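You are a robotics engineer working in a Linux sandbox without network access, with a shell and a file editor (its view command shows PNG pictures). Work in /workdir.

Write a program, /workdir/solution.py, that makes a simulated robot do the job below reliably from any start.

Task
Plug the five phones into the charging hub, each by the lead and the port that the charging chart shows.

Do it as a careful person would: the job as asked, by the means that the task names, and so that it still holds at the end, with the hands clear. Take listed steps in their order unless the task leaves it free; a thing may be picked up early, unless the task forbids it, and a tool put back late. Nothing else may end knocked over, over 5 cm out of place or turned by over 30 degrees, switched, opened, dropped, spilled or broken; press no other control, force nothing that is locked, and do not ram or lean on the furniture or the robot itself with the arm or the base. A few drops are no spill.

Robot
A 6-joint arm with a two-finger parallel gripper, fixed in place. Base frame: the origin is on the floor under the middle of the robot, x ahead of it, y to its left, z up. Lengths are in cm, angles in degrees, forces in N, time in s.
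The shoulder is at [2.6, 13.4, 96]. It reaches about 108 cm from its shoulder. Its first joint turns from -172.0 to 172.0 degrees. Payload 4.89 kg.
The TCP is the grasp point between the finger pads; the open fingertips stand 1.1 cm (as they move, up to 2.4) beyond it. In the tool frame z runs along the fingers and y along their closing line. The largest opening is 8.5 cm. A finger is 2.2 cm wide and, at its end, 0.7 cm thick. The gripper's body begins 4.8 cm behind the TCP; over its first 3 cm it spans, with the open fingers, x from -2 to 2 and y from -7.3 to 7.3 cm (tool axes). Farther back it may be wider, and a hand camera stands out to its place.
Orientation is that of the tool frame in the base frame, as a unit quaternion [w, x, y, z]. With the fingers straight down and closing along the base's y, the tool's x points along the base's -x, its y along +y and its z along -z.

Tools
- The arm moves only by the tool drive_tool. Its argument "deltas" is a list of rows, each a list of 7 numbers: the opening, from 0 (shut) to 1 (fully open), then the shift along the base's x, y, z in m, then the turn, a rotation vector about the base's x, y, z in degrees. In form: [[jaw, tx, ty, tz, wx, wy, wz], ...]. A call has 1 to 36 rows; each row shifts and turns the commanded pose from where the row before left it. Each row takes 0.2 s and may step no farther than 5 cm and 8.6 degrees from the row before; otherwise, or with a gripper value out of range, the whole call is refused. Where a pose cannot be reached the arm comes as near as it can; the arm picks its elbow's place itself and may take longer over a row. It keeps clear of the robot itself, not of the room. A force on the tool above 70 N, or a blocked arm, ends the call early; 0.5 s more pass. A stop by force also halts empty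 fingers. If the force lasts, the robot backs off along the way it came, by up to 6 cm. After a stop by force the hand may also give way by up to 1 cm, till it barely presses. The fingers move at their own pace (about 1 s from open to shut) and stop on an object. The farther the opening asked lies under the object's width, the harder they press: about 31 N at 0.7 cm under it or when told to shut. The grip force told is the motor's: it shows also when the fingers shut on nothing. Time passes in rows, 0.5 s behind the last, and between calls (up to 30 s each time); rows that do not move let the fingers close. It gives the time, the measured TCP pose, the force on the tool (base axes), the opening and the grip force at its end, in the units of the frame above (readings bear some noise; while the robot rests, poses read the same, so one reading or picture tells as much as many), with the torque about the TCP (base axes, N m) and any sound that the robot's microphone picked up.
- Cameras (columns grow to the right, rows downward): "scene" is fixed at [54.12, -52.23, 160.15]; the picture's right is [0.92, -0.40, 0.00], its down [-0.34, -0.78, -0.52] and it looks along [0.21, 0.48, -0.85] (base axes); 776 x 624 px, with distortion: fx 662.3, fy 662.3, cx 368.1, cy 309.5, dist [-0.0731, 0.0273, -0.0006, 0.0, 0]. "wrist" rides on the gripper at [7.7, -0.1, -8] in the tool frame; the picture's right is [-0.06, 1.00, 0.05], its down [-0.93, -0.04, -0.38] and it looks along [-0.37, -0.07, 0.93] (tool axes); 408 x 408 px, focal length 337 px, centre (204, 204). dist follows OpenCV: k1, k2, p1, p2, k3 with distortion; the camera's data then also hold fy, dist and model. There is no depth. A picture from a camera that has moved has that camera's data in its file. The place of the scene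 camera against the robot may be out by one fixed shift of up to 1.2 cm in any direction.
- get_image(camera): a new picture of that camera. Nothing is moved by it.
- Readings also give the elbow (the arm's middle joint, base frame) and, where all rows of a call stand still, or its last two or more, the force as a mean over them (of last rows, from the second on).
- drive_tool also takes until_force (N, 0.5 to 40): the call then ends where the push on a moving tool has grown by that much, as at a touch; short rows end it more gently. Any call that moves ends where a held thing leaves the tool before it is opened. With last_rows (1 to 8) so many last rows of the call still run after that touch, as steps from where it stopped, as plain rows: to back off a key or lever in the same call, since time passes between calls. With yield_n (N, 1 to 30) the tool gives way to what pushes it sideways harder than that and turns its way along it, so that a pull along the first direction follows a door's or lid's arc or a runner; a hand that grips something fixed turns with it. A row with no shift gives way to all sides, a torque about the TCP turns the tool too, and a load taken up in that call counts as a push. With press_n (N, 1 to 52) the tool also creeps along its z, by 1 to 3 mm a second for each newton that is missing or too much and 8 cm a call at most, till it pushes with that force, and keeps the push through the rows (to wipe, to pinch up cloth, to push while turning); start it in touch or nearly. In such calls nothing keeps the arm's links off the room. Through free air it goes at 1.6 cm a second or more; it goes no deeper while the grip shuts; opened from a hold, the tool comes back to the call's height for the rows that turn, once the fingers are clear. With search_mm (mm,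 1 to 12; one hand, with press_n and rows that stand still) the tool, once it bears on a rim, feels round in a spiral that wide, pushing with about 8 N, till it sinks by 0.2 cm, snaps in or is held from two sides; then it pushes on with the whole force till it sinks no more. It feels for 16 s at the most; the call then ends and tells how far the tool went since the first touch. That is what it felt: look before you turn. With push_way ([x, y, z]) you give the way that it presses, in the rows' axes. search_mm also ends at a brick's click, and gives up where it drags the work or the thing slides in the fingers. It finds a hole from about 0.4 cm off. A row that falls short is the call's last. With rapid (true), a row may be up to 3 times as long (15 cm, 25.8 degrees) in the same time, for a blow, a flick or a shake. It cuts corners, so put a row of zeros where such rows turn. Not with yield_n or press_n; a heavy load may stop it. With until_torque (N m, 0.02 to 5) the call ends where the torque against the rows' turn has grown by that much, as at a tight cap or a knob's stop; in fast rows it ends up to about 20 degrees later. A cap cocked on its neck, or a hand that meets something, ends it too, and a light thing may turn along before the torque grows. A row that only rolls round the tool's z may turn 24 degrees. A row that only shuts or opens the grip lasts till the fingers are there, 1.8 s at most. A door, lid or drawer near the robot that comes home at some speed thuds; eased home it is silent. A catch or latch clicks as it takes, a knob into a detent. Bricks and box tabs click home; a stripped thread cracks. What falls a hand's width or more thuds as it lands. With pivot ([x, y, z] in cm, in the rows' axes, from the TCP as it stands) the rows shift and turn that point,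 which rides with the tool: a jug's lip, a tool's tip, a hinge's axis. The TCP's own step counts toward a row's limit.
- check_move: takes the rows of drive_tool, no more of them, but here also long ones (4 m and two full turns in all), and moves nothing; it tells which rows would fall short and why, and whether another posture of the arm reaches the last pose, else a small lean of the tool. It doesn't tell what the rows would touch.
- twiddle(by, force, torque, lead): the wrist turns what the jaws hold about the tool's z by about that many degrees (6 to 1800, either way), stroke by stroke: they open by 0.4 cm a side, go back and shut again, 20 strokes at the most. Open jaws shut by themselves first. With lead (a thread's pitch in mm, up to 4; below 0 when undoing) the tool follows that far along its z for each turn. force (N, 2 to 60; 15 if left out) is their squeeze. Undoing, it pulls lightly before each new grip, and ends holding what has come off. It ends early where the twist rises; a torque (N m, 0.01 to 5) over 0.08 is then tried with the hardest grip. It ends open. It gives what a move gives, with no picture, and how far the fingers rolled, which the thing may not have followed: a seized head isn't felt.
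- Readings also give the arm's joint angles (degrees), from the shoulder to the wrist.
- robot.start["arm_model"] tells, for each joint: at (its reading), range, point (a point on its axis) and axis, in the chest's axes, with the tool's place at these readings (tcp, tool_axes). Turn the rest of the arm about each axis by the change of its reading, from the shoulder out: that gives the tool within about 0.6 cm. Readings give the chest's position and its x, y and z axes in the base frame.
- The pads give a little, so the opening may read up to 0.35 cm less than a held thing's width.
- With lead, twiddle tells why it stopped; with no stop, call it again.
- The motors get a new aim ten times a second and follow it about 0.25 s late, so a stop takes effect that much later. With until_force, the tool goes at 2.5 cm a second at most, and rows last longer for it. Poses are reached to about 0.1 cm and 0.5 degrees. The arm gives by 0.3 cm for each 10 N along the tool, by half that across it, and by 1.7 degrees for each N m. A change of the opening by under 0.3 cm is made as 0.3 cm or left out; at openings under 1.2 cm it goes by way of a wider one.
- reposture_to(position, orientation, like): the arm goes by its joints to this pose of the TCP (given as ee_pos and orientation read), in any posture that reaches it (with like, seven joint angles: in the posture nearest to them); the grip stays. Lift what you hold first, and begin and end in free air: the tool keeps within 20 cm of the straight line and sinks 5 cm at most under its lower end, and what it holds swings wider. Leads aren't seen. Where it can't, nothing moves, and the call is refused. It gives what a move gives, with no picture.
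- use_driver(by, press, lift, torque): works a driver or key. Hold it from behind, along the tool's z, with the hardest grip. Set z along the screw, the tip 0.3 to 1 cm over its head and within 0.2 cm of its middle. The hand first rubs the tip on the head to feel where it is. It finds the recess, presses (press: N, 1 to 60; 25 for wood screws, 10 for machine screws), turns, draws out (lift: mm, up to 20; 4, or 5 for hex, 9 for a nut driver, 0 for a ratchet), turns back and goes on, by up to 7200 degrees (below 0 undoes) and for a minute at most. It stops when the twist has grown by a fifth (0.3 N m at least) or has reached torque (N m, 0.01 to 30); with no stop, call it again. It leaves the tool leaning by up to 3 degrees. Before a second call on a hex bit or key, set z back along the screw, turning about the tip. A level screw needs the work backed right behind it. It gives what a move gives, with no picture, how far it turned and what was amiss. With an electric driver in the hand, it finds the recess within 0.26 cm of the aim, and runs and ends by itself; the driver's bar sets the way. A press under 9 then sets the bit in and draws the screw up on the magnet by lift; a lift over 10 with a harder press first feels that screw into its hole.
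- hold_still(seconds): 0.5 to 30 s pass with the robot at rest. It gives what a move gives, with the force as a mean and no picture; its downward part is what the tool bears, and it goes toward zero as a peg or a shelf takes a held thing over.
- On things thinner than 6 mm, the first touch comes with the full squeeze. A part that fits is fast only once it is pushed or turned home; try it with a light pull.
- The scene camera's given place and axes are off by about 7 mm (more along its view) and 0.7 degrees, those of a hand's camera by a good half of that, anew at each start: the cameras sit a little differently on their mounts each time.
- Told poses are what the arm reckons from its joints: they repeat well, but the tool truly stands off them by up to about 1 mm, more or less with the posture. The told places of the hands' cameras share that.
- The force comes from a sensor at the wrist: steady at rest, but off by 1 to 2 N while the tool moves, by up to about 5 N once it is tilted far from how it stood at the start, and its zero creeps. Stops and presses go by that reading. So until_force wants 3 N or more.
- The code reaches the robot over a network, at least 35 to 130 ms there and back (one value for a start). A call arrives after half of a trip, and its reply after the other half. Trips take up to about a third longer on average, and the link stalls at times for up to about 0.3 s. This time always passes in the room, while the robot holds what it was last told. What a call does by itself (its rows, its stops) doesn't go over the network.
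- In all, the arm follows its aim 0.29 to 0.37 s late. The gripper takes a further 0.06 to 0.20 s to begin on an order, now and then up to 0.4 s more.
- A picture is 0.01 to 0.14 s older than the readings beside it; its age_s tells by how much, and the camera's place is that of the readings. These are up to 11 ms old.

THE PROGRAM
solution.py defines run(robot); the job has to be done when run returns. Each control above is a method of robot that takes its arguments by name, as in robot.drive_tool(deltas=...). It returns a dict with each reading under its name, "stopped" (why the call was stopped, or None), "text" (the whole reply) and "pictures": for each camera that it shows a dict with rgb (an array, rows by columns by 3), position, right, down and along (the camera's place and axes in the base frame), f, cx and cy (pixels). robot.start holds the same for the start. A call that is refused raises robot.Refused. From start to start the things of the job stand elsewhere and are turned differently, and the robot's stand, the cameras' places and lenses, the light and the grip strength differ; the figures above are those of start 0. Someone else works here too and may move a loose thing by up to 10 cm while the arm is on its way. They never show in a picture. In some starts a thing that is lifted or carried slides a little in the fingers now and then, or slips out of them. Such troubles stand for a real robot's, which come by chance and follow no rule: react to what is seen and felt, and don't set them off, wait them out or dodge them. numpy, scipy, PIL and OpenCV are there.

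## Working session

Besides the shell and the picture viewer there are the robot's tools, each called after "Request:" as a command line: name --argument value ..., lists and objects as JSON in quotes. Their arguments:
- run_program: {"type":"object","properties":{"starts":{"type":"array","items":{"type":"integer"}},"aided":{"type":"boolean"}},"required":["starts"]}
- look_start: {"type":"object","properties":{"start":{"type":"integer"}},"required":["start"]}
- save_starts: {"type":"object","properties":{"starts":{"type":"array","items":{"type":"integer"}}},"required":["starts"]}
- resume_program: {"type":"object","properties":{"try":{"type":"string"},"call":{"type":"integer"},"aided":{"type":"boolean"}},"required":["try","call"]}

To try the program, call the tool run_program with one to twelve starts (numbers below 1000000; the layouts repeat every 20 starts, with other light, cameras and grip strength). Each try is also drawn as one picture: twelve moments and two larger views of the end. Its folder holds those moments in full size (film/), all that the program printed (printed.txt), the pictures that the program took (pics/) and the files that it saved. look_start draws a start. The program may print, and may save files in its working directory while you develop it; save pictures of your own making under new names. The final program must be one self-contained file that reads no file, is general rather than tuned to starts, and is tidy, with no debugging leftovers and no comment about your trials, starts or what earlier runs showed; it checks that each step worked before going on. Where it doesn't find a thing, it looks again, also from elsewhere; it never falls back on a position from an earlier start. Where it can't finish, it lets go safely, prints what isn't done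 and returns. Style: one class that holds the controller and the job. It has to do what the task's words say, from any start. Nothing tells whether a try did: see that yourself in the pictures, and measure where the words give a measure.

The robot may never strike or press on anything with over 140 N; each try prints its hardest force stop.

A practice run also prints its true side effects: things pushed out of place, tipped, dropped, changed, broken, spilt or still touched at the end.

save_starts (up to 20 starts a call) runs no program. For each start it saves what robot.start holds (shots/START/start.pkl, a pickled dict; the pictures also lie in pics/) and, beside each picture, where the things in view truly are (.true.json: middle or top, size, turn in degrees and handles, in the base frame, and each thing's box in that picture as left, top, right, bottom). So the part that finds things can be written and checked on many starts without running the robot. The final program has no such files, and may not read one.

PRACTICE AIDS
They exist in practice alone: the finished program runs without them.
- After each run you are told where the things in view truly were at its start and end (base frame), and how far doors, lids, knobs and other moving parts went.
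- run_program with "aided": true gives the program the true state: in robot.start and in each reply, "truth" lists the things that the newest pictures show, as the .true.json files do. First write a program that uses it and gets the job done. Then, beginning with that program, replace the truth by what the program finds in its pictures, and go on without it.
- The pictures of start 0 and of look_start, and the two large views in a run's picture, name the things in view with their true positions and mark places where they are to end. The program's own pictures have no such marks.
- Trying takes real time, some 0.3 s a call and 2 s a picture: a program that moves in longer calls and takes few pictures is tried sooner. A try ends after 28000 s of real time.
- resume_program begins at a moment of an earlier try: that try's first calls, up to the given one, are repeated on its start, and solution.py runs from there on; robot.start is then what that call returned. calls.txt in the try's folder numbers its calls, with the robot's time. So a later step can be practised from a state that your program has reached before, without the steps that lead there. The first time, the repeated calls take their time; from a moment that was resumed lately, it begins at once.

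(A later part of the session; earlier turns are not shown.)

```bash
cd /workdir && ls && wc -l src/*.py solution.py && cat build.sh && cat dev/tail.py
```

```text
__pycache__
build.sh
dev
my
pics
runs
shots
solution.py
src
src_v13
start0
    46 src/00_head.py
    97 src/10_geometry.py
   179 src/20_station.py
   203 src/30_plugs.py
    99 src/40_clutter.py
   174 src/50_motion.py
    91 src/60_setup.py
   105 src/70_job.py
   330 src/75_handling.py
    10 src/90_run.py
  1429 solution.py
  2763 total
#!/bin/bash
# usage: build.sh [dev tail file]
cd /workdir; cat src/*.py $1 > solution.py; python3 -m py_compile solution.py; wc -l solution.py


import pickle, time, traceback
np.set_printoptions(precision=2, suppress=True, linewidth=200)
NAMES=['red','green','grey','black','orange']
def pname(e): return ('wide ' if e.kind=='hub' else 'small ')+NAMES[e.lead]+' plug'
def pack(v): return Record(**{**{k:x for k,x in vars(v).items() if k in ('focal','centre','axes','position')}, 'clear':np.packbits(v.clear) if v.clear is not None else None, 'png': cv2.imencode('.png',v.rgb.astype(np.uint8))[1]})
LOG=open('log.txt','w')
def P(*a): print(*a,file=LOG,flush=True)
LIMIT=1600; SNAP=False; SCAN=0
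class Spy:
    def __init__(s,r): s.r=r; s.start=r.start; s.Refused=r.Refused; s.truth={}; s.n=0; s.moves=[]
    def get_image(s,**k):
        s.n+=1; x=s.r.get_image(**k); s.seen={t['name']:t for t in x.get('truth',[])}; s.truth.update(s.seen); return x
    def check_move(s,**k): s.n+=1; return s.r.check_move(**k)
    def drive_tool(s,**k):
        s.n+=1; x=s.r.drive_tool(**k); s.moves.append((s.n,{a:b for a,b in k.items() if a!='deltas'},np.sum(k['deltas'],0)[1:4]*100,{a:x.get(a) for a in ('time','ee_pos','ft_force','wrist_torque','grip_width','grip_force','heard','stopped')})); return x
class Dev(ChargingJob):
    log=[]; tag='station'; step=0; events=[]; cur=None; verbose=None; before={}; expect=None; scans=0
    def look(self):
        v=super().look(); p=pack(v); p.truth=self.robot.seen; p.tcp=self.position; p.hand=self.hand; p.width=self.reading['grip_width']; self.log.append((self.tag,p)); return v
    def learn_job(self):
        super().learn_job(); P('t',self.reading['time'],'origin',self.origin,'yaw %.2f'%self.yaw,'sides',[round(self.side_of(e.port)) for e in self.ends])
    def survey(self,*a,**k):
        self.step+=1; self.tag=f'survey{self.step}'; r=super().survey(*a,**k)
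        for e in self.ends:
            t=self.robot.truth.get(pname(e))
            if not e.seated and (e.plug is None or t and np.linalg.norm(e.plug.centre-t['centre'])>.8): P('  SURVEY?',self.step,pname(e),e.plug and (e.plug.centre,round(e.plug.score,2)),t and (t['centre'],t['tilt'],t['foot_top_z']))
        for k,t in self.before.items():
            u=self.robot.truth[k]; d=np.linalg.norm(np.subtract(u['centre'],t['centre']))
            if d>(0.25 if t['centre'][2]>self.table+3 else 3): P('  !!DISTURBED' if t['centre'][2]>self.table+3 else '  moved',k,round(d,1),u['tilt'])
        self.before={}
        if self.expect:
            e,c=self.expect; t=self.robot.truth.get(pname(e)); self.expect=None
            if t: P('  laid cost %.1f bend %d'%(c.cost,c.yaws[-1]-self.yaw),'side %.0f depth %.0f'%(self.side_of(c.points[-1]),self.depth_of(c.points[-1])),'off',((t['centre']-c.points[-1])@axes_of((c.yaws[-1],0,0))).round(1),'yaw',round(wrap(t['yaw']-90-c.yaws[-1])),t['tilt'],'h %.1f'%np.ptp(t['foot_top_z']))
        return r
    def attend(self,end):
        if self.reading['time']>LIMIT: raise RuntimeError('dev time limit')
        self.sub=0; P(f'#{self.step} t={self.reading["time"]:.0f} call={self.robot.n}',NAMES[end.lead]); n=sum(e.seated for e in self.ends)
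        self.before={k:t for k,t in self.robot.truth.items() if 'plug' in k and NAMES[end.lead] not in k}; self.expect=None
        super().attend(end)
        if sum(e.seated for e in self.ends)==n: P('  NOT SEATED')
    def inspect(self,end):
        self.sub+=1; st=self.step*10+self.sub; self.tag=f'close{st}'; self.ev=Record(step=st,name=pname(end),seated=[e.seated for e in self.ends],plugs=[e.plug for e in self.ends],table=self.table,scene=None,grasp=None); self.events.append(self.ev)
        r=super().inspect(end); P(' ',st,pname(end),'side %.1f depth %.1f yaw %.0f'%(self.side_of(end.plug.centre),self.depth_of(end.plug.centre),end.plug.turn[0]),'' if r else '!!UNSEEN','!!TWIN' if r and r.end is not end else '')
        if r: r.st=st
        return r
    def choose_grasp(self,scene):
        g=super().choose_grasp(scene); p=scene.plug; t=self.robot.truth.get(pname(scene.end)); self.ev.scene=Record(**{k:v for k,v in vars(scene).items() if k!='end'}); self.ev.grasp=g
        P('  fit z %.2f'%(p.centre[2]-self.table),p.turn.round(),'sup %.2f sw %.2f'%(p.support,p.swell),t and (p.centre-t['centre'],round(wrap(p.turn[0]-t['yaw']-90)),t['tilt']),'|',g and 'shift %.2f skew %d pitch %d open %.2f cost %.1f %s'%((g.tips-p.centre)@heading(p.turn[0]),wrap(g.turn[0]-p.turn[0]),g.turn[1],g.opening,g.cost,' '.join(k for k,x in (('SHALLOW',g.shallow),('LOOSE',not g.firm),('SWEEP',g.entry is not None)) if x)))
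        return g
    def choose_end(self,end):
        s,g=super().choose_end(end)
        if s: self.cur=s.end; self.tag=f'hand{s.st}'
        return s,g
    def take(self,g,*a):
        t=self.table; r=super().take(g,*a); self.look(); P('  take',pname(self.cur),r,'w',self.reading['grip_width'],'F',self.reading['grip_force'],'tips %.2f dtable %.2f'%(self.position[2]-2.4-self.table,self.table-t)); return r
    def snap(self,name):
        x=self.robot.get_image(camera='scene'); cv2.imwrite(f'sc{self.step}{name}.jpg',np.asarray(x['pictures']['scene']['rgb'])[...,::-1]); t=self.robot.seen.get(pname(self.cur.mate)); return t and ((t['centre']-self.position).round(1),t['tilt'])
    def draw_out(self,w):
        n=len(self.robot.moves); r=super().draw_out(w); f=np.array([m[3]['ft_force'] for m in self.robot.moves[n+2:]]); P('  draw' if r else '  !!draw',round(self.turn[1]),np.linalg.norm(f-f[0],axis=1)[1:].round(1),SNAP and self.snap('a')); return r
    def lay_out(self,c,w):
        r=super().lay_out(c,w); self.expect=(self.cur.mate,c); SNAP and self.snap('b'); return r
    def intruth(self,tag):
        self.look(); t=self.robot.seen.get(pname(self.cur))
        if t: P('  !! ' if abs(t['tilt']-90)>6 or t['yaw']>0 else '   ',tag,t['yaw'],(t['centre']-self.position)@self.hand,t['tilt'],'to home',(t['centre']-self.cur.home.centre)@axes_of((self.yaw,0,0)))
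    def push_home(self,end,seat,*a,**k):
        self.intruth('held'); self.scans+=1
        if self.scans<=SCAN:
            turn=a[0]; mouth=seat-TIPS[end.kind][0]*self.ahead; self.move(mouth-0.7*self.ahead,turn,until_force=8); self.snapped=False
            for name,ax in (('z',UP),('y',self.left)):
                out=[]
                for d in (-.25,-.2,-.15,-.1,-.05,0,.05,.1,.15,.2,.25):
                    self.move_exactly(mouth+d*ax-.3*self.ahead,turn); self.move(seat+d*ax,stride=.05,until_force=3.5); out.append('%.2f'%((self.position-mouth)@self.ahead))
                    if self.snapped: P('  scan snapped',name,*out); return True
                    self.move(mouth+d*ax-.3*self.ahead,turn,stride=.5)
                P('  scan',name,*out)
        self.verbose=seat; r=super().push_home(end,seat,*a,**k); self.verbose=None; self.intruth('after'); return r
    def move(self,*a,**k):
        r=super().move(*a,**k); x=self.reading; lim={a:b for a,b in k.items() if a in ('until_force','press_n','search_mm')}
        if self.verbose is not None and lim: P('     ',*lim.values(),(self.position-self.verbose)@axes_of((self.yaw,0,0)),x['ft_force'],x.get('heard'),'w',x['grip_width'])
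        elif (not r and lim.get('until_force',9)!=3.5) or x.get('heard'): P('  MOVE',r,self.robot.n,x['ee_pos'],x['ft_force'],x.get('heard'),(x['stopped'] or '')[11:75])
        return r
    def check_ports(self):
        self.tag=f'check{self.step}'; self.outs=[]; r=super().check_ports(); P('  CHECK' if r else '  !!CHECK',*self.outs); return r
    def standing_out(self,end,views):
        r=super().standing_out(end,views); t=self.robot.truth.get(pname(end)); self.outs.append('%s%d %s/%s'%(end.kind[0],end.lead,'None' if r is None else '%.2f'%r,t and '%.2f'%((end.home.centre-t['centre'])@self.ahead))); return r
    def find_port_again(self,end):
        t=self.tag; self.tag='port'; p=end.port; super().find_port_again(end); self.tag=t; P('  port moved',end.port-p)
def run(robot):
    j=Dev(Spy(robot))
    try: j.work(); j.withdraw()
    except Exception: P(traceback.format_exc()); print('EXC')
    print('seated',sum(e.seated for e in j.ends),'steps',len(j.events))
    pickle.dump(dict(log=j.log,events=j.events,origin=j.origin,yaw=j.yaw,ends=j.ends,leads=j.leads,table=j.table,eye=pack(j.eye),moves=j.robot.moves),open('data.pkl','wb'))
```

```bash
cd /workdir && cat src/00_head.py src/75_handling.py src/90_run.py
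```

```text
"""Plugs five phones into a charging hub, by the leads and ports that the chart shows.

Lengths are in cm, angles in degrees, forces in N, all in the robot's base frame.
A pose of the tool is a position and a turn (yaw, pitch, roll); with no turn the
fingers point down and the hand camera looks ahead from behind them.
"""
import functools
import itertools
from types import SimpleNamespace as Record

import cv2
import numpy as np
from scipy import ndimage
from scipy.optimize import least_squares, linear_sum_assignment
from scipy.spatial.transform import Rotation

COUNT = 5
MOST_TRIES = 7              # at any one plug
UP = np.array([0.0, 0.0, 1.0])
FINGERS_DOWN = np.diag([-1.0, 1.0, -1.0])

FULL_OPENING = 8.5
FINGER_REACH = 2.4          # from the TCP to the fingertips, at small openings
CARRY_HEIGHT = 9.9          # of the TCP over the table
FINGER_HALF_WIDTH = 1.1
FINGER_THICKNESS = 0.7
# Two edges of a finger and its links: half width, distance from the pad, height over the tip.
FINGER_EDGES = ([(1.1, 0.7, 0), (1.1, 1.4, 1), (1.35, 1.5, 3.3), (1.35, 3.2, 4.7), (1.35, 4.1, 7), (1.35, 5.3, 8.8)],
                [(1.1, 0, 0), (1.1, 0, 3.8), (1.95, 1.9, 4.1), (2, 1.5, 9)])

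HOLES = {"hub": (1.3, 0.54), "phone": (0.94, 0.36)}
RIM = 0.09                  # the bright edging of a port
PORT_HEIGHT = 4.2           # of the hub's ports over its foot
SURROUNDS = {"hub": (2.6, 2.9), "phone": (4.3, 0.6)}      # casing beside and over a port

# Length, width and height of a plug's parts, by the kind of port that it fits.
BODIES = {"hub": np.array([2.55, 1.7, 0.9]), "phone": np.array([2.45, 1.25, 0.76])}
TIPS = {"hub": np.array([0.95, 1.25, 0.48]), "phone": np.array([0.7, 0.85, 0.3])}
SLEEVE = np.array([0.9, 0.6, 0.6])
CORD_WIDTH, CORD_LENGTH = 0.37, 45.0
PUSHES = {"hub": 22, "phone": 13}           # the first force tried to seat a plug
# Offsets (left, up) at which a plug's tip feels for its port.
PROBES = ((0, 0), (0, 0.12), (0, -0.12), (0, 0.24), (0.1, 0.05), (-0.1, 0.05), (0, -0.24), (0, 0.38))
# How a hanging lead is laid down: the way still to go along its course, and the held plug's height there.
DESCENT = ((51, 57), (48, 48), (36, 40), (24, 30), (12, 19), (4, 11), (0, 8))
STRIP_DEPTH = 27            # leads are laid no farther than this in front of the row

    # ------------------------------------------------------------ taking a plug

    def weigh_grasp(self, scene, grip, pitch, skew, slack, shallow):
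        """A grasp worked out from a grip, with a cost for all that is in its way; None if it has no room."""
        middle, slant = self.unwound(bearing(grip.spot) - 10, grip.spot), np.radians(abs(skew))
        yaw = np.clip(self.unwound(grip.yaw + skew, grip.spot), middle - 168, middle + 168)
        opening = max(grip.width / np.cos(slant) + 2 * FINGER_HALF_WIDTH * np.tan(slant) + slack, 1.25)
        tips = self.on_table(grip.spot, FINGER_HALF_WIDTH * np.sin(np.radians(pitch)))
        if shallow and grip.height < 0.7 or self.room_round(hand_points(tips, (yaw, pitch, 0), opening)) < 0.15:
            return None
        others, lying, hanging = (gap_to(points, tips, yaw, opening) for points in (scene.others, scene.lying, scene.hanging))
        firm = grip.firm and scene.flat and not skew and pitch < 20 and not (shallow and grip.height < 0.85)
        cost = (max(grip.cost, 4 * (not firm)) + 0.05 * pitch + slant + 1.5 * (0.8 - slack) + 0.5 * ramp(others, 0.6, 0)
                + 12 * ramp(others, 0.12, -0.3) + (1.5 if shallow else 4 * (lying < 0.2)) + 1.5 * (hanging < 0.3))
        return Record(tips=tips, turn=np.array([yaw, pitch, 0]), opening=opening, width=grip.width, firm=firm,
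                      shallow=shallow, covered=hanging < 0.3, entry=None, cost=cost)

    def entry_for(self, scene, grasp):
        """Where the shut fingers can go down beside hanging cords to push them off the plug, and the cost."""
        yaw, ways = grasp.turn[0], []
        stiffness = 1 + 5 * ramp(self.depth_of(scene.hanging), 8, 4)
        too_low = scene.hanging[scene.hanging[:, 2] < self.table + scene.skim - 0.2]
        for reach, angle in itertools.product((0, 0.7, 1.4, 2.1, 2.8, 3.5), range(-180, 180, 30)):
            way = heading(yaw + angle)
            if gap_to(scene.hanging, grasp.tips + reach * way, yaw, 0) > 0.45:
                offsets = (scene.hanging - grasp.tips - np.arange(0, reach, 0.35)[:, None, None] * way) @ axes_of((yaw, 0, 0))
                pushed = 0.35 * (np.abs(offsets[..., :2]) < [FINGER_HALF_WIDTH, FINGER_THICKNESS]).all(-1).sum(0)
                ways.append(((0.15 + 0.3 * (abs(angle) > 100)) * reach + 0.3 * (pushed * stiffness).max(initial=0), reach, angle))
        for cost, reach, angle in sorted(ways)[:12]:
            entry = grasp.tips + reach * heading(yaw + angle)
            if all(self.room_round(hand_points(tips + scene.skim * UP, grasp.turn, 0)) > 0.15
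                   for tips in (entry, (entry + grasp.tips) / 2)):
                return entry, cost + 1.5 * (gap_to(too_low, grasp.tips, yaw, grasp.opening) < 0)
        return None, 7.0

    def choose_grasp(self, scene):
        """The cheapest grasp within reach; those like one that has failed on this plug cost more."""
        end = scene.end
        options = itertools.product(grips_on(scene.plug), (0, 5, 10, 15, 25), (0, -20, 20, -40, 40), (0.8, 0.45), (False, True))
        grasps, best = list(filter(None, (self.weigh_grasp(scene, *option) for option in options))), None
        for grasp, failed in itertools.product(grasps, end.failed_grasps):
            if np.linalg.norm(grasp.tips - failed.tips) < 1.2:
                grasp.cost += 1 + 2 * (grasp.shallow == failed.shallow)
        reaches_port = functools.lru_cache(None)(lambda pitch: self.reaches(end.home.centre + 2 * UP, (self.yaw, pitch, 0)))
        for grasp in sorted(grasps, key=lambda grasp: grasp.cost)[:150]:
            if best and best.cost <= grasp.cost:
                break
            if grasp.covered:
                grasp.entry, extra = self.entry_for(scene, grasp)
                grasp.cost += extra
            if ((not best or grasp.cost < best.cost) and (not grasp.firm or reaches_port(grasp.turn[1]))
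                    and self.reaches(grasp.tips + FINGER_REACH * UP, grasp.turn)):
                best = grasp
        return best

    def take(self, grasp, skim):
        """Brings the fingers down round a grip and shuts them; tells whether they got there."""
        to_tcp = FINGER_REACH * axes_of(grasp.turn)[:, 2]
        place, sweeping = grasp.tips + to_tcp, grasp.entry is not None
        entry = grasp.entry + to_tcp if sweeping else place
        self.travel(entry + 6 * UP, grasp.turn, 0 if sweeping else grasp.opening)
        if not (self.move(entry + (skim + 0.6) * UP, until_force=8) and self.move_exactly(self.aim)):
            return False
        if sweeping:
            if not (self.move(entry + skim * UP, stride=0.3, until_force=6)
                    and self.move(place + skim * UP, stride=0.4, until_force=5)):
                return False
            self.move(opening=grasp.opening)
        self.move(place + (CORD_WIDTH + 0.06) * UP, stride=0.25, until_force=5)
        if self.position[2] > place[2] + 0.6:
            return False
        if not grasp.shallow:
            self.move(place - 0.4 * UP, stride=0.07, until_force=3.5)
            if abs(self.position[2] - place[2]) < 0.22 and grasp.opening < 2.6:
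                self.table += self.position[2] - place[2]
            self.move([*place[:2], self.position[2] + 0.09], grasp.turn)
        self.move(opening=0)
        self.move(rest=1)
        return True

    def holds(self, width):
        return max(width - 0.25, 0.1) < self.reading["grip_width"] < width + 0.16

    def let_go(self):
        """Opens the fingers a little and lifts them clear."""
        self.move(opening=max(self.reading["grip_width"] + 0.6, 1.25))
        self.move(self.on_table(self.aim, max(self.aim[2] - self.table, FINGER_REACH + 9)), stride=2)

    # ------------------------------------------------------------ laying a lead out

    def resting_course(self, end):
        """The curve from a port along which its lead can lie with the other plug on the clearest table.

        Gives points a centimetre apart, the yaws that lead along them to the port, and a cost.
        """
        plan, sides = self.plan, self.side_of(np.array([other.port for other in self.ends]))
        own = cv2.dilate(plan.shares[end.lead], disc(0.6 / plan.step)) > 0.35
        taken = (cv2.blur(np.delete(plan.shares, end.lead, 0).max(0), (3, 3)) > 0.3) & ~own
        room, courses = ndimage.distance_transform_edt(~taken) * plan.step, []
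        way = np.sign(self.side_of(end.port) - self.side_of(end.mate.port))
        for straight, radius, bend in itertools.product(range(3, 20, 2), range(8, 24, 2), range(60, 121, 10)):
            yaws = self.yaw + way * np.clip(np.degrees((np.arange(DESCENT[0][0] + 1) - straight) / radius), 0, bend)
            points = self.on_table(end.port) - np.cumsum(heading(yaws), axis=0)
            gaps = ndimage.map_coordinates(room, (points[-22:] - plan.points[0, 0]).T[1::-1] / plan.step, order=0, mode="nearest")
            beyond = max(0, self.depth_of(points).max() - STRIP_DEPTH, 13 - self.depth_of(points[-1]),
                         self.side_of(points[-1]) - sides.max() - 8, sides.min() - 6 - self.side_of(points[-1]))
            cost = 3 * ramp(gaps[-9:], 5, 0).mean() + 2 * ramp(gaps, 2.5, 0).mean() + 2 * beyond + 3 / radius
            courses.append(Record(points=points, yaws=yaws, cost=cost))
        return min(courses, key=lambda course: course.cost)

    def draw_out(self, width):
        """Lifts the held lead till it hangs free of all others; puts it back if it snags.

        The plug is tipped nose up early, so that cords lying across its own slide off.
        """
        start, turn = self.aim, self.turn
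        over = self.on_table(start + np.clip(self.depth_of(start) - 6, 0, 5) * self.ahead)
        self.move(self.on_table(start, CARRY_HEIGHT), stride=1.5)
        steep = self.yaw, next((pitch for pitch in (68, 55, 40) if self.reaches(over + 15 * UP, (self.yaw, pitch, 0))), 25), 0
        self.glide([(over + 15 * UP, steep)])
        self.move(rest=4)
        slack = self.force
        for height in (19, 24, 30, 38, 48, DESCENT[0][1] + FINGER_REACH):
            self.move(over + height * UP, steep, stride=1.5, rest=3)
            if not self.holds(width) or np.linalg.norm(self.force - slack) > 2.2:
                self.glide([(over + 15 * UP, steep), (self.on_table(start, CARRY_HEIGHT), turn)])
                return False
        return True

    def lay_out(self, course, width):
        """Lowers the hanging lead along a course, so that its free plug comes to lie flat at the far end."""
        stops = []
        for at in range(DESCENT[0][0], 3, -3):
            place = course.points[at] + (np.interp(at, *np.transpose(DESCENT[::-1])) + 2) * UP
            upright = stops and not any(stops[-1][1][1:])
            stops.append((place, [course.yaws[at], 0, 0] if upright else self.leaning(place, course.yaws[at])))
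        self.glide(stops[:1])
        self.glide(stops[1:])
        return self.holds(width)

    # ------------------------------------------------------------ plugging in

    def press(self, place, turn, force):
        """Pushes towards a place with up to a force, and eases off again."""
        if self.move(place, turn, stride=0.2, until_force=force):
            self.move(self.position)

    def push_home(self, end, seat, turn):
        """Feels for the port with the held plug's tip and pushes it in; tells whether it snapped home."""
        width, mouth = self.reading["grip_width"], seat - TIPS[end.kind][0] * self.ahead
        self.snapped = False
        for aside, rise in PROBES:
            shift = aside * self.left + rise * UP
            self.move_exactly(mouth + shift - (0.4 + end.slid) * self.ahead, turn)
            self.move(seat + shift + 0.3 * self.ahead, stride=0.1, until_force=7)
            end.slid = 0
            for push, entered in ((PUSHES[end.kind], 0.05), (40, 0.3)):
                if not self.snapped and (self.position - mouth) @ self.ahead > entered:
                    self.press(seat + shift + (0.5 + push / 30) * self.ahead, turn, push)
            if self.snapped:
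                return True
            self.move(mouth + shift - 0.5 * self.ahead, turn, stride=0.5)
            if not self.holds(width):
                break
        return False

    def plug_in(self, end, held, turn):
        """Takes the plug in the fingers, with its middle at `held`, to its port and seats it."""
        width, seat = self.reading["grip_width"], end.home.centre - axes_of(turn) @ held
        above = self.on_table(seat - (TIPS[end.kind][0] + 0.7 + end.slid) * self.ahead, CARRY_HEIGHT)
        if end.mate.seated:
            self.move(self.on_table(self.aim, CARRY_HEIGHT), stride=1.5)
        self.glide([(above - 7 * self.ahead, turn)] * end.mate.seated + [(above, turn)])
        if not self.holds(width):
            return False
        self.move([*above[:2], seat[2]], turn, until_force=8)
        return self.position[2] < seat[2] + 0.3 and self.push_home(end, seat, turn)

    def carry_off(self, end):
        """Takes the held plug well out in front of the row, with its cord stretched if the other end is fast."""
        if self.aim[2] > self.table + 5:
            self.move(self.aim - max(0, 5 - self.depth_of(self.aim)) * self.ahead, stride=1.5)
        self.move(self.on_table(self.aim, CARRY_HEIGHT), stride=1.5)
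        spot, yaw = self.aim + (self.depth_of(self.aim) - STRIP_DEPTH + 5) * self.ahead, self.turn[0]
        if end.mate.seated:
            course = self.resting_course(end.mate)
            spot, yaw = course.points[-6], course.yaws[-6] + 180
        self.glide([(self.on_table(spot, CARRY_HEIGHT), (self.unwound(yaw, spot), 0, 0))])

    def put_down(self):
        """Lowers what the fingers hold to the table and lets go."""
        if self.reading["grip_width"] > 0.1:
            self.move(self.on_table(self.aim, FINGER_REACH + 2.5), until_force=8)
            self.move(self.on_table(self.aim, FINGER_REACH + 0.2), stride=0.25, until_force=4)
        self.let_go()

    # ------------------------------------------------------------ checking

    def find_port_again(self, end):
        """Measures a port anew, in case its phone has slid forward or it has been shifted."""
        views = [self.look_at(end.port + side * self.left, 21, 52, lean=20) for side in (-5, 0, 5)]
        for forward in (0, 2, 4):
            for port in find_ports(views, end.kind, end.port - forward * self.ahead, self.left, 1.5, 1.0):
                end.slid = max(0, (end.port - port) @ self.ahead)
                shift = port + end.slid * self.ahead - end.port
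                if np.linalg.norm(shift) > 0.25:
                    end.home.centre, end.port = end.home.centre + shift, end.port + shift
                return

    def standing_out(self, end, views):
        """How far a plug stands before its home, or None if it isn't seen there."""
        def astray(plug):
            return np.linalg.norm(np.cross(end.home.centre - plug.centre, self.ahead)) > 1 or abs(wrap(plug.turn[0] - self.yaw)) > 25

        views = [view for view in views if abs(self.side_of(view.position) - self.side_of(end.port)) < 9]
        guesses = spot_plugs(plan_of(views, end.home.centre - 2 * self.ahead, 7, 4), end.lead, end.kind)
        plug = max((fit_plug(views, guess, tone_of(self.leads[end.lead]) == "pale")
                    for guess in [end.home] + guesses if not astray(guess)), key=lambda plug: plug.support)
        return None if plug.support < 0.35 or astray(plug) else (end.home.centre - plug.centre) @ self.ahead

    def press_in(self, end, out):
        """Takes hold of a plug that sits in its port and pushes it fully home."""
        width, height = BODIES[end.kind][1:]
        tips = end.home.centre - (out + 0.3) * self.ahead - height / 2 * UP
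        turn = next(((self.yaw, pitch, 0) for pitch in (0, 7) if self.reaches(tips + FINGER_REACH * UP, (self.yaw, pitch, 0))),
                    (self.yaw, 15, 0))
        place = tips + FINGER_REACH * axes_of(turn)[:, 2]
        self.travel(place + 3 * UP, turn, width + 0.7)
        if self.move(place, stride=0.3, until_force=4):
            self.move(opening=0)
            self.press(place + (out + 1.3) * self.ahead, turn, PUSHES[end.kind] + 4)
        self.let_go()

    def check_ports(self):
        """Looks at each plug that was seated and mends what it can; tells whether nothing was amiss."""
        seated = [end for end in self.ends if end.seated]
        sides = self.side_of(np.array([end.port for end in self.ends]))
        stops = [side for side in np.linspace(sides.min() - 3.5, sides.max() + 3.5, 10)
                 if any(abs(side - self.side_of(end.port)) < 7.5 for end in seated)]
        views = [self.look_for_leads(self.on_table(self.origin - 3 * self.ahead + side * self.left), 25) for side in stops]
        outs = [self.standing_out(end, views) for end in seated]
        popped, self.popped = self.popped, False
        allowed = min(0.25, max(outs, default=0)) if popped and None not in outs else 0.25
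        for end, out in zip(seated, outs):
            if out is None and popped:
                end.seated = False
                self.find_port_again(end)
            elif out is not None and out >= allowed:
                self.press_in(end, out)
        return not popped and all(out is None or out < allowed for out in outs)

    # ------------------------------------------------------------ the job

    def handicap(self, end):
        """What speaks against drawing a lead out by this end: failed tries, little room, laid cords across its neck."""
        neck = ((end.plug.cord - self.plan.points[0, 0]) / self.plan.step).T[1::-1]
        crossed = any(ndimage.map_coordinates(self.plan.shares[other.lead], neck, order=1).max() > 0.5
                      for other in self.ends if other.seated)
        return 1.2 * end.tries + self.resting_course(end).cost + 2.5 * crossed + 0.5 * (end.kind == "phone")

    def choose_end(self, first):
        """The scene and grasp for the better one of a lead's loose plugs."""
        best, least = (None, None), np.inf
        for end in sorted((end for end in (first, first.mate) if end.plug and not end.seated), key=self.handicap):
            if least < self.handicap(end) + 0.5:
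                break
            scene = self.inspect(end)
            grasp = scene and self.choose_grasp(scene)
            if not grasp:
                end.tries += 1
            elif grasp.cost + self.handicap(end) < least:
                best, least = (scene, grasp), grasp.cost + self.handicap(end)
        return best

    def attend(self, end):
        """One attempt at a lead: a plug ends in its port, or the lead lies where it is easier to take."""
        scene, grasp = self.choose_end(end)
        if not grasp:
            return
        end = scene.end
        end.tries += 1
        on_edge = [size[2] for size in BODIES.values()]
        if not (self.take(grasp, scene.skim) and any(map(self.holds, [grasp.width] + on_edge))):
            end.failed_grasps.append(grasp)
            self.let_go()
            return
        width, turn = self.reading["grip_width"], (self.yaw, turn_of(self.hand)[1], 0)
        held = (self.on_table(scene.plug.centre, BODIES[end.kind][2] / 2) - self.position) @ self.hand * [1, 0, 1]
        firm = grasp.firm and self.holds(grasp.width)
        if end.mate.seated or self.draw_out(width) and self.lay_out(self.resting_course(end), width):
            if firm and self.plug_in(end, held, turn):
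                end.seated = True
                self.let_go()
                return
            self.carry_off(end)
        self.put_down()
        if firm:
            self.find_port_again(end)

    def work(self):
        self.learn_job()
        misses = checks = 0
        while misses < 4 and checks < 4:
            if all(end.seated for end in self.ends):
                checks += 1
                if self.check_ports():
                    return
            elif self.popped:
                self.check_ports()
            else:
                self.survey(shift=(0, 6, -6, 12)[misses])
                end = first_to_plug(self.ends, self.depth_of)
                misses = 0 if end else misses + 1
                if end:
                    self.attend(end)

    def withdraw(self):
        """Lets go of what the fingers still hold and takes the hand well clear of the leads."""
        if self.ends:
            if self.opening == 0:
                self.put_down()
            self.travel(self.on_table(self.origin - 22 * self.ahead, 28), (self.yaw, 0, 0), FULL_OPENING)

    def report(self):
        if not self.ends:
            print("Not done: no phone is plugged in.")
        for end in self.ends:
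            if not end.seated:
                print(f"Not done: the lead for port {end.lead + 1} is not plugged into the {end.kind}.")


def run(robot):
    job = ChargingJob(robot)
    for stage in (job.work, job.withdraw):
        try:
            stage()
        except (RuntimeError, ValueError, robot.Refused) as trouble:
            print(f"Stopped: {trouble}")
    job.report()
```

```bash
cd /workdir && cat src/50_motion.py src/60_setup.py src/70_job.py
```

```text
# ---------------------------------------------------------------- the controller and the job

class ChargingJob:
    def __init__(self, robot):
        self.robot = robot
        self.reading = robot.start
        self.aim, self.turn = self.position, turn_of(self.hand)
        self.opening = FULL_OPENING
        self.snapped = self.popped = False
        self.mount_error = np.zeros(6)
        self.eye = self.as_seen_from_hand(self.make_view(robot.start["pictures"]["wrist"]))
        self.origin = self.ahead = self.left = self.yaw = self.table = self.plan = None
        self.leads, self.ends = [], []

    # ------------------------------------------------------------ moving

    @property
    def position(self):
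        return np.array(self.reading["ee_pos"], float)

    @property
    def hand(self):
        """The measured axes of the hand: ahead, left and up."""
        w, x, y, z = self.reading["orientation"]
        return Rotation.from_quat([x, y, z, w]).as_matrix() @ FINGERS_DOWN

    @property
    def force(self):
        return np.array(self.reading.get("mean force", self.reading["ft_force"]), float)

    def poses_to(self, place, turn, stride, swing=8.0):
        """Poses in even steps from the commanded one to another, with turns that never wrap round."""
        count = np.ceil(max(1, np.linalg.norm(place - self.aim) / stride, np.abs(turn - self.turn).sum() / swing))
        return np.linspace([*self.aim, *self.turn], [*place, *turn], int(count) + 1)

    def rows_through(self, poses):
        return [[self.opening / FULL_OPENING, *((after[:3] - before[:3]) / 100).tolist(),
                 *Rotation.from_matrix(axes_of(after[3:]) @ axes_of(before[3:]).T).as_rotvec(degrees=True).tolist()]
                for before, after in zip(poses, poses[1:])]

    def drive(self, poses, **limits):
        """Drives through poses, one a row; tells whether nothing stopped or hindered the arm."""
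        rows, place, turn = self.rows_through(poses), poses[-1][:3], poses[-1][3:]
        for first in range(0, len(rows), 36):
            self.reading = self.robot.drive_tool(deltas=rows[first:first + 36], **limits)
            self.snapped |= "snap" in str(self.reading.get("heard"))
            self.popped |= "pop" in str(self.reading.get("heard"))
            if self.reading["stopped"]:
                break
        give = 0.04 * np.linalg.norm(self.force)
        twist = wrap(turn_of(self.hand) - turn)
        arrived = (not self.reading["stopped"] and np.linalg.norm(self.position - place) < 0.4 + give
                   and np.abs(twist).max() < 1.5 + 2 * give)
        self.aim, self.turn = (place, turn) if arrived else (self.position, self.measured_turn())
        return arrived

    def move(self, place=None, turn=None, opening=None, stride=4.5, rest=0, **limits):
        """Drives straight to a pose, and rests there for some rows."""
        place = self.aim if place is None else np.array(place, float)
        turn = self.turn if turn is None else np.array(turn, float)
        if opening is not None:
            self.opening = float(np.clip(opening, 0, FULL_OPENING))
        poses = self.poses_to(place, turn, stride)
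        return self.drive([*poses] + [poses[-1]] * rest, **limits)

    def glide(self, stops):
        """Drives through (place, turn) pairs in one sweep, so smoothly that a hanging lead doesn't swing."""
        poses = np.array([[*self.aim, *self.turn]] + [[*place, *turn] for place, turn in stops])
        legs = np.diff(poses, axis=0)
        way = np.cumsum([0, *np.maximum(np.linalg.norm(legs[:, :3], axis=1), np.abs(legs[:, 3:]).sum(1) / 1.8) + 1e-6])
        count = int(np.ceil(max(min(way[-1] / 2.2, 29), way[-1] / 4.6)))
        pace = np.convolve(np.ones(count), np.ones(7))
        marks = np.cumsum([0, *pace, 0]) / pace.sum() * way[-1]
        return self.drive(np.stack([np.interp(marks, way, column) for column in poses.T], 1))

    def measured_turn(self):
        turn = turn_of(self.hand)
        turn[0] = self.unwound(turn[0], self.position)
        return turn

    @staticmethod
    def unwound(yaw, place):
        """The same yaw, counted from the middle of the last joint's range at that place."""
        middle = bearing(place) - 10
        return middle + wrap(yaw - middle)

    def move_exactly(self, place, turn=None, stride=2.0):
        """Moves through free air and takes out what the arm misses its aim by."""
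        if not self.move(place, turn, stride=stride, rest=1):
            return False
        place, turn = self.aim, self.turn
        for _ in range(3):
            miss, twist = place - self.position, wrap(turn - turn_of(self.hand))
            if np.abs(miss).max() < 0.035 and np.abs(twist).max() < 0.5:
                break
            if not self.move(place + 0.8 * miss, turn + 0.8 * twist, rest=1):
                return False
            self.aim, self.turn = place, turn
        return True

    def reaches(self, place, turn):
        """Whether the arm gets to a pose with a little to spare."""
        farther = place + 1.5 * heading(bearing(place))
        rows = self.rows_through(self.poses_to(farther, np.array(turn, float), 100.0, 45.0))
        try:
            return "would fall short" not in self.robot.check_move(deltas=rows)
        except self.robot.Refused:
            return False

    def leaning(self, place, yaw):
        """The hand's turn at a high place: upright, or leaning back as far as the arm's reach calls for."""
        outward = heading(bearing(place) - yaw)[:2]
        return [yaw, *next((lean for lean in (0, 15, 30) if self.reaches(place, [yaw, *lean * outward])), 45) * outward]

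    def travel(self, place, turn, opening=None):
        """Goes to a pose by way of a height that clears the hub and the leads."""
        safe = self.table + FINGER_REACH + 9
        if self.aim[2] < safe - 0.5:
            self.move([*self.aim[:2], safe])
        if place[2] < safe - 0.5:
            self.move([*place[:2], safe], turn, opening)
        return self.move(place, turn, opening, rest=2)

    # ------------------------------------------------------------ looking

    def make_view(self, picture):
        rgb = np.asarray(picture["rgb"], np.float32)
        focal = np.array([picture["f"], picture.get("fy", picture["f"])], float)
        centre = np.array([picture["cx"], picture["cy"]], float)
        if picture.get("dist") is not None:
            lens = np.array([[focal[0], 0, centre[0]], [0, focal[1], centre[1]], [0, 0, 1]])
            rgb = cv2.undistort(rgb, lens, np.array(picture["dist"], float))
        axes = np.array([picture["right"], picture["down"], picture["along"]], float)
        return remounted(Record(rgb=rgb, focal=focal, centre=centre, axes=axes, clear=None,
                                position=np.array(picture["position"], float)), self.mount_error)

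    def as_seen_from_hand(self, view):
        """The view with its camera's place and axes told in the hand's frame."""
        return Record(**{**vars(view), "position": (view.position - self.position) @ self.hand,
                         "axes": view.axes @ self.hand})

    def look(self):
        """A picture from the hand camera, with a mask of where the fingers leave it clear."""
        view = self.make_view(self.robot.get_image(camera="wrist")["pictures"]["wrist"])
        clear = np.zeros(view.rgb.shape[:2], np.uint8)
        clear[2:-2, 2:-2] = 1
        half = self.reading["grip_width"] / 2
        tip = FINGER_REACH - 1.25 * (2 * half / FULL_OPENING) ** 3
        for side in (-1, 1):
            for box in ([(-1.2, 1.2), (half - 0.1, half + 0.9), (-tip - 0.1, 3)],
                        [(-1.2, 1.2), (half, half + 1.7), (0.7 - tip, 3)],
                        [(-2, 2), (half, 7.5), (3.2 - tip, 5)]):
                corners = project(self.eye, np.array(list(itertools.product(*box))) * [1, side, 1])
                cv2.fillConvexPoly(clear, cv2.convexHull(corners.astype(np.int32)), 0)
        view.clear = clear > 0
        return view

    def look_at(self, target, distance, tilt, yaw=0.0, roll=0.0, lean=None):
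        """Looks at a point along a line `tilt` from the vertical, or flatter if out of reach.

        The point shows `lean` from the fingers' direction, by default in the picture's middle.
        """
        if lean is None:
            lean = np.degrees(np.arctan2(self.eye.axes[2, 0], -self.eye.axes[2, 2]))
        sight = np.array([np.sin(np.radians(lean)), self.eye.axes[2, 1], -np.cos(np.radians(lean))])
        for flatter in range(0, 42, 6):
            turn = (self.yaw + yaw, tilt + flatter - lean, roll)
            place = target - axes_of(turn) @ (self.eye.position + distance * sight)
            if self.reaches(place, turn):
                break
        self.travel(place, turn, FULL_OPENING)
        return self.look()

    # ------------------------------------------------------------ learning the station

    def set_front(self, origin, along):
        """Fixes the line of the ports' faces by a point on it and its direction."""
        self.yaw = wrap(2 * bearing(along) - 180) / 2
        self.origin, self.ahead, self.left = origin, heading(self.yaw), heading(self.yaw + 90)
        self.table = origin[2] - PORT_HEIGHT

    def find_row(self):
        """Finds the row of phones from above; gives the middles of those that stand out."""
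        height, views = max(self.aim[2], 105.0), []
        for pitch, yaw in ((25, 0), (20, -20), (20, 20), (5, 0)):
            for side, pan in ((-15, -25), (-15, 5), (0, -15), (12, -15), (12, 10)):
                self.move((52, side, height), (yaw + pan, pitch, 0), FULL_OPENING, rest=2)
                views.append(self.look())
            phones = rough_phones(views)
            while len(phones) >= 3:
                middles = np.array([phone.middle for phone in phones])
                offsets = middles - middles.mean(0)
                self.set_front(middles.mean(0), np.linalg.svd(offsets[:, :2])[2][0])
                if np.abs(offsets @ self.ahead).max() < 2.5:
                    self.origin = self.origin - self.ahead * np.median([phone.length for phone in phones]) / 2
                    return middles
                phones.pop(np.abs(offsets @ self.ahead).argmax())
        raise RuntimeError("the phones were not found")

    def scan_row(self, right, left, distance, tilt):
        """Overlapping pictures of the row's front."""
        sides = np.linspace(right, left, int((left - right) / 6.5) + 2)
        if (self.aim - self.origin) @ self.left > sides.mean():
            sides = sides[::-1]
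        return [self.look_at(self.origin + side * self.left, distance, tilt, lean=20) for side in sides]

    def orbit(self, point):
        """Pictures of one point of the row from many sides."""
        return [self.look_at(point, distance, tilt, yaw, roll, lean=22) for distance, tilt, yaw, roll in (
            (19, 65, 0, 0), (20, 55, 30, 0), (20, 42, 20, -20), (20, 55, 0, -25), (20, 38, 0, 0),
            (20, 55, 0, 25), (20, 42, -20, 20), (20, 55, -30, 0), (17, 50, 0, 0))]

    def calibrate(self, views, hub, ports):
        """Learns from many views of the ports how the hand camera really sits, and corrects all by it."""
        sightings = [sight_port(views, "hub", port, self.left, 1.0)[0] for port in hub]
        sightings += [sight_port(views, "phone", port, self.left, 0.4)[0] for port in ports]
        error, places, misfit = fit_mount(sightings, [*hub, *ports])
        if misfit > 0.6 or np.linalg.norm(error[:3]) > 2:
            return views, None, ports
        self.mount_error = self.mount_error + error
        self.eye = remounted(self.eye, error)
        self.set_front(places[:COUNT].mean(0), places[0] - places[COUNT - 1])
        return [remounted(view, error) for view in views], places[:COUNT], places[COUNT:]

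    def find_station(self):
        """The hub's ports from 1 to 5, the phones' ports, and the phones' colours."""
        known, views = self.find_row(), []
        for distance, tilt, beyond in ((21, 55, 3), (19, 64, 8), (23, 48, 8)):
            sides = self.side_of(known)
            scan = self.scan_row(sides.min() - beyond, sides.max() + beyond, distance, tilt)
            hub = even_row(find_ports(scan, "hub", self.origin, self.left, 50, 3.5), self.left)
            if hub is not None:
                views, hub, _ = self.calibrate(views + scan + self.orbit(hub.mean(0)), hub, [])
            if hub is None:
                continue
            ports = [port for port in find_ports(views, "phone", self.origin, self.left, 55, 1.2)
                     if np.linalg.norm(hub - port, axis=1).min() > 4.5 and abs(port[2] - self.origin[2]) < 0.8
                     and abs((port - self.origin) @ self.ahead) < 2.2]
            if len(ports) >= COUNT:
                views, hub, ports = self.calibrate(views, hub, ports[:COUNT])
                if hub is not None:
                    return hub, ports, [self.phone_colour(views, port) for port in ports]
            known = np.vstack([known, *ports])
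        raise RuntimeError("the ports of the hub and the phones were not all found")

    def phone_colour(self, views, port):
        """The colour of the phone round a port, against that of the table before it."""
        face = lattice(port, self.left, np.r_[-2.5:-0.9:0.2, 1.0:2.6:0.2], UP, steps(0.2, 0.1))
        table = lattice(port - PORT_HEIGHT * UP - 5 * self.ahead, self.left, steps(6, 0.5), self.ahead, steps(2, 0.5))
        view = max(views, key=lambda v: in_sight(v, face).mean() * in_sight(v, table).mean()
                   - 0.01 * abs((v.position - port) @ self.left))
        return np.median(sample(view, face), axis=(0, 1)) / np.median(sample(view, table), axis=(0, 1))

    def read_chart(self, phone_colours):
        """For each port of the hub, the colour of its lead and the index of its phone."""
        for side, distance, tilt in ((0, 44, 62), (0, 52, 70), (8, 46, 55), (-8, 46, 55), (16, 52, 62), (-16, 52, 62)):
            middle = self.origin + 25 * self.ahead + side * self.left + 7 * UP
            rows = chart_rows(self.look_at(middle, distance, tilt, lean=20), middle, self.left)
            if rows:
                phones, difference = pair_colours([phone for _, phone in rows], phone_colours)
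                if difference < 0.7:
                    return [lead for lead, _ in rows], phones
        raise RuntimeError("the charging chart could not be read")

    # ------------------------------------------------------------ finding the plugs

    def learn_job(self):
        """Lists the ten ends of the leads, each with the port that it belongs in."""
        hub, ports, colours = self.find_station()
        self.leads, phones = self.read_chart(colours)
        for lead, phone in enumerate(phones):
            for kind, port in (("hub", hub[lead]), ("phone", ports[phone])):
                home = Record(lead=lead, kind=kind, centre=port - BODIES[kind][0] / 2 * self.ahead,
                              turn=np.array([self.yaw, 0, 0]))
                self.ends.append(Record(lead=lead, kind=kind, port=port, home=home, plug=None, seated=False,
                                        tries=0, slid=0, failed_grasps=[]))
            self.ends[-1].mate, self.ends[-2].mate = self.ends[-2:]

    def side_of(self, points):
        return (points - self.origin) @ self.left

    def depth_of(self, points):
        """How far points lie in front of the faces of the hub and the phones."""
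        ports = np.array(sorted((end.port for end in self.ends), key=self.side_of))
        return np.interp(self.side_of(points), self.side_of(ports), ports @ self.ahead) - points @ self.ahead

    def on_table(self, point, height=0.0):
        return np.array([point[0], point[1], self.table + height])

    def room_round(self, points):
        """The least distance of some points from the hub, the phones and the plugs in them."""
        offsets = (points[:, None] - [end.port for end in self.ends]) @ axes_of((self.yaw, 0, 0))
        beyond = np.stack([-offsets[..., 0], np.abs(offsets[..., 1]), offsets[..., 2]], -1)
        casings = [(0, *SURROUNDS[end.kind]) for end in self.ends]
        plugs = [BODIES[end.kind] * [1, 0.5, 0.5] + [SLEEVE[0] + 0.6, 0, 0] if end.seated else (0, 0, 0) for end in self.ends]
        return min((beyond - casings).max(-1).min(), (beyond - plugs).max(-1).min())

    def look_for_leads(self, spot, distance, tilt=0):
        """A picture of the table, with each lead's share in its pixels."""
        view = self.look_at(spot, distance, tilt, lean=18)
        pixels = np.dstack(np.indices(view.clear.shape)[::-1])
        depth, depth_above = (self.depth_of(on_level(view, pixels, self.table + height)) for height in (0, 7))
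        view.open = view.clear & (depth > -0.5) & (depth_above > 0.1) & (depth < 45)
        view.shares = lead_shares(view, self.leads, view.focal[0] / distance)
        return view

    def without_seated(self, views):
        """The views with the plugs that are in their ports masked out."""
        for view in views:
            view.open = view.open & ~plug_mask(view, [end.home for end in self.ends if end.seated], 0.25)
            view.shares = view.shares * view.open
        return views

    def survey(self, shift=0.0):
        """Looks over the table in front of the row and notes where each loose plug lies."""
        sides = self.side_of(np.array([end.port for end in self.ends]))
        stops = np.linspace(sides.min() - 2 - shift, sides.max() + 5, 5)
        middle = self.on_table(self.origin - (15 + shift) * self.ahead)
        if self.side_of(self.aim) > stops.mean():
            stops = stops[::-1]
        views = self.without_seated([self.look_for_leads(middle + side * self.left, 38) for side in stops])
        self.plan = plan_of(views, middle + stops.mean() * self.left + 0.55 * UP, 24, np.ptp(stops) / 2 + 18)
        for lead in range(COUNT):
            ends = [end for end in self.ends if end.lead == lead and not end.seated]
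            choices = [spot_plugs(self.plan, lead, end.kind) for end in ends]
            for plug in sum(choices, []):
                astray = max(abs(self.side_of(plug.centre) - stops.mean()) - np.ptp(stops) / 2 - 6,
                             self.depth_of(plug.centre) - 27)
                plug.score -= 0.25 * ramp(astray, 0, 5)
            for end, plug in zip(ends, best_pairing(choices)):
                end.plug = plug

    def plugs_near(self, views, spot):
        """The loose plugs round a spot, fitted to close views where these show them well."""
        plan, plugs = plan_of(views, spot + 0.55 * UP, 12, 12), []
        for lead, colour in enumerate(self.leads):
            known = [end.plug for end in self.ends if end.lead == lead and end.plug and not end.seated
                     and np.linalg.norm(end.plug.centre - spot) < 9]
            choices = [[plug for plug in spot_plugs(plan, lead, old.kind) if np.linalg.norm(plug.centre - old.centre) < 4]
                       for old in known]
            for old, plug in zip(known, best_pairing(choices)):
                plug = plug and fit_plug(views, plug, tone_of(colour) == "pale")
                plugs.append(plug if plug and plug.support > 0.4 else old)
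        return plugs

    def inspect(self, end):
        """Looks closely at a loose plug; gives it with what lies and hangs round it, or None."""
        spot = self.on_table(end.plug.centre)
        inward = -np.sign(self.side_of(spot))
        inner = any(inward * (self.side_of(spot) - self.side_of(other.port)) > -2 for other in self.ends)
        views = self.without_seated([self.look_for_leads(spot + inward * side * self.left, 22.5, tilt)
                                     for tilt, side in ((0, 0), (6, 7.5), (30, 3.5), (12, -6 if inner else -2))])
        plugs = self.plugs_near(views, spot)
        plug = next(plug for plug in plugs if (plug.lead, plug.kind) == (end.lead, end.kind))
        if plug is end.plug:
            return None
        others = np.reshape([plug_points(other) for other in plugs if other is not plug], (-1, 3))
        if not end.mate.seated:
            twin = fit_plug(views, Record(**{**vars(plug), "kind": end.mate.kind}), tone_of(self.leads[end.lead]) == "pale")
            if twin.support > plug.support and abs(twin.swell) < abs(plug.swell):
                end, plug = end.mate, twin
        cords = cord_points(views, self.leads, plugs, spot - 1.5 * heading(plug.turn[0]))
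        from_own = np.linalg.norm((cords[:, None] - plug.cord) * [1, 1, 0.3], axis=2).min(1)
        cords = cords[from_own > 0.33]
        lying = cords[:, 2] < self.table + 0.55
        raised = plug.centre[2] - self.table - BODIES[plug.kind][2] / 2
        return Record(end=end, plug=plug, others=others, lying=cords[lying], hanging=cords[~lying],
                      flat=raised < 0.3 and abs(plug.turn[1]) < 12, skim=max(1.0, raised + BODIES[plug.kind][2]) + 0.02)
```

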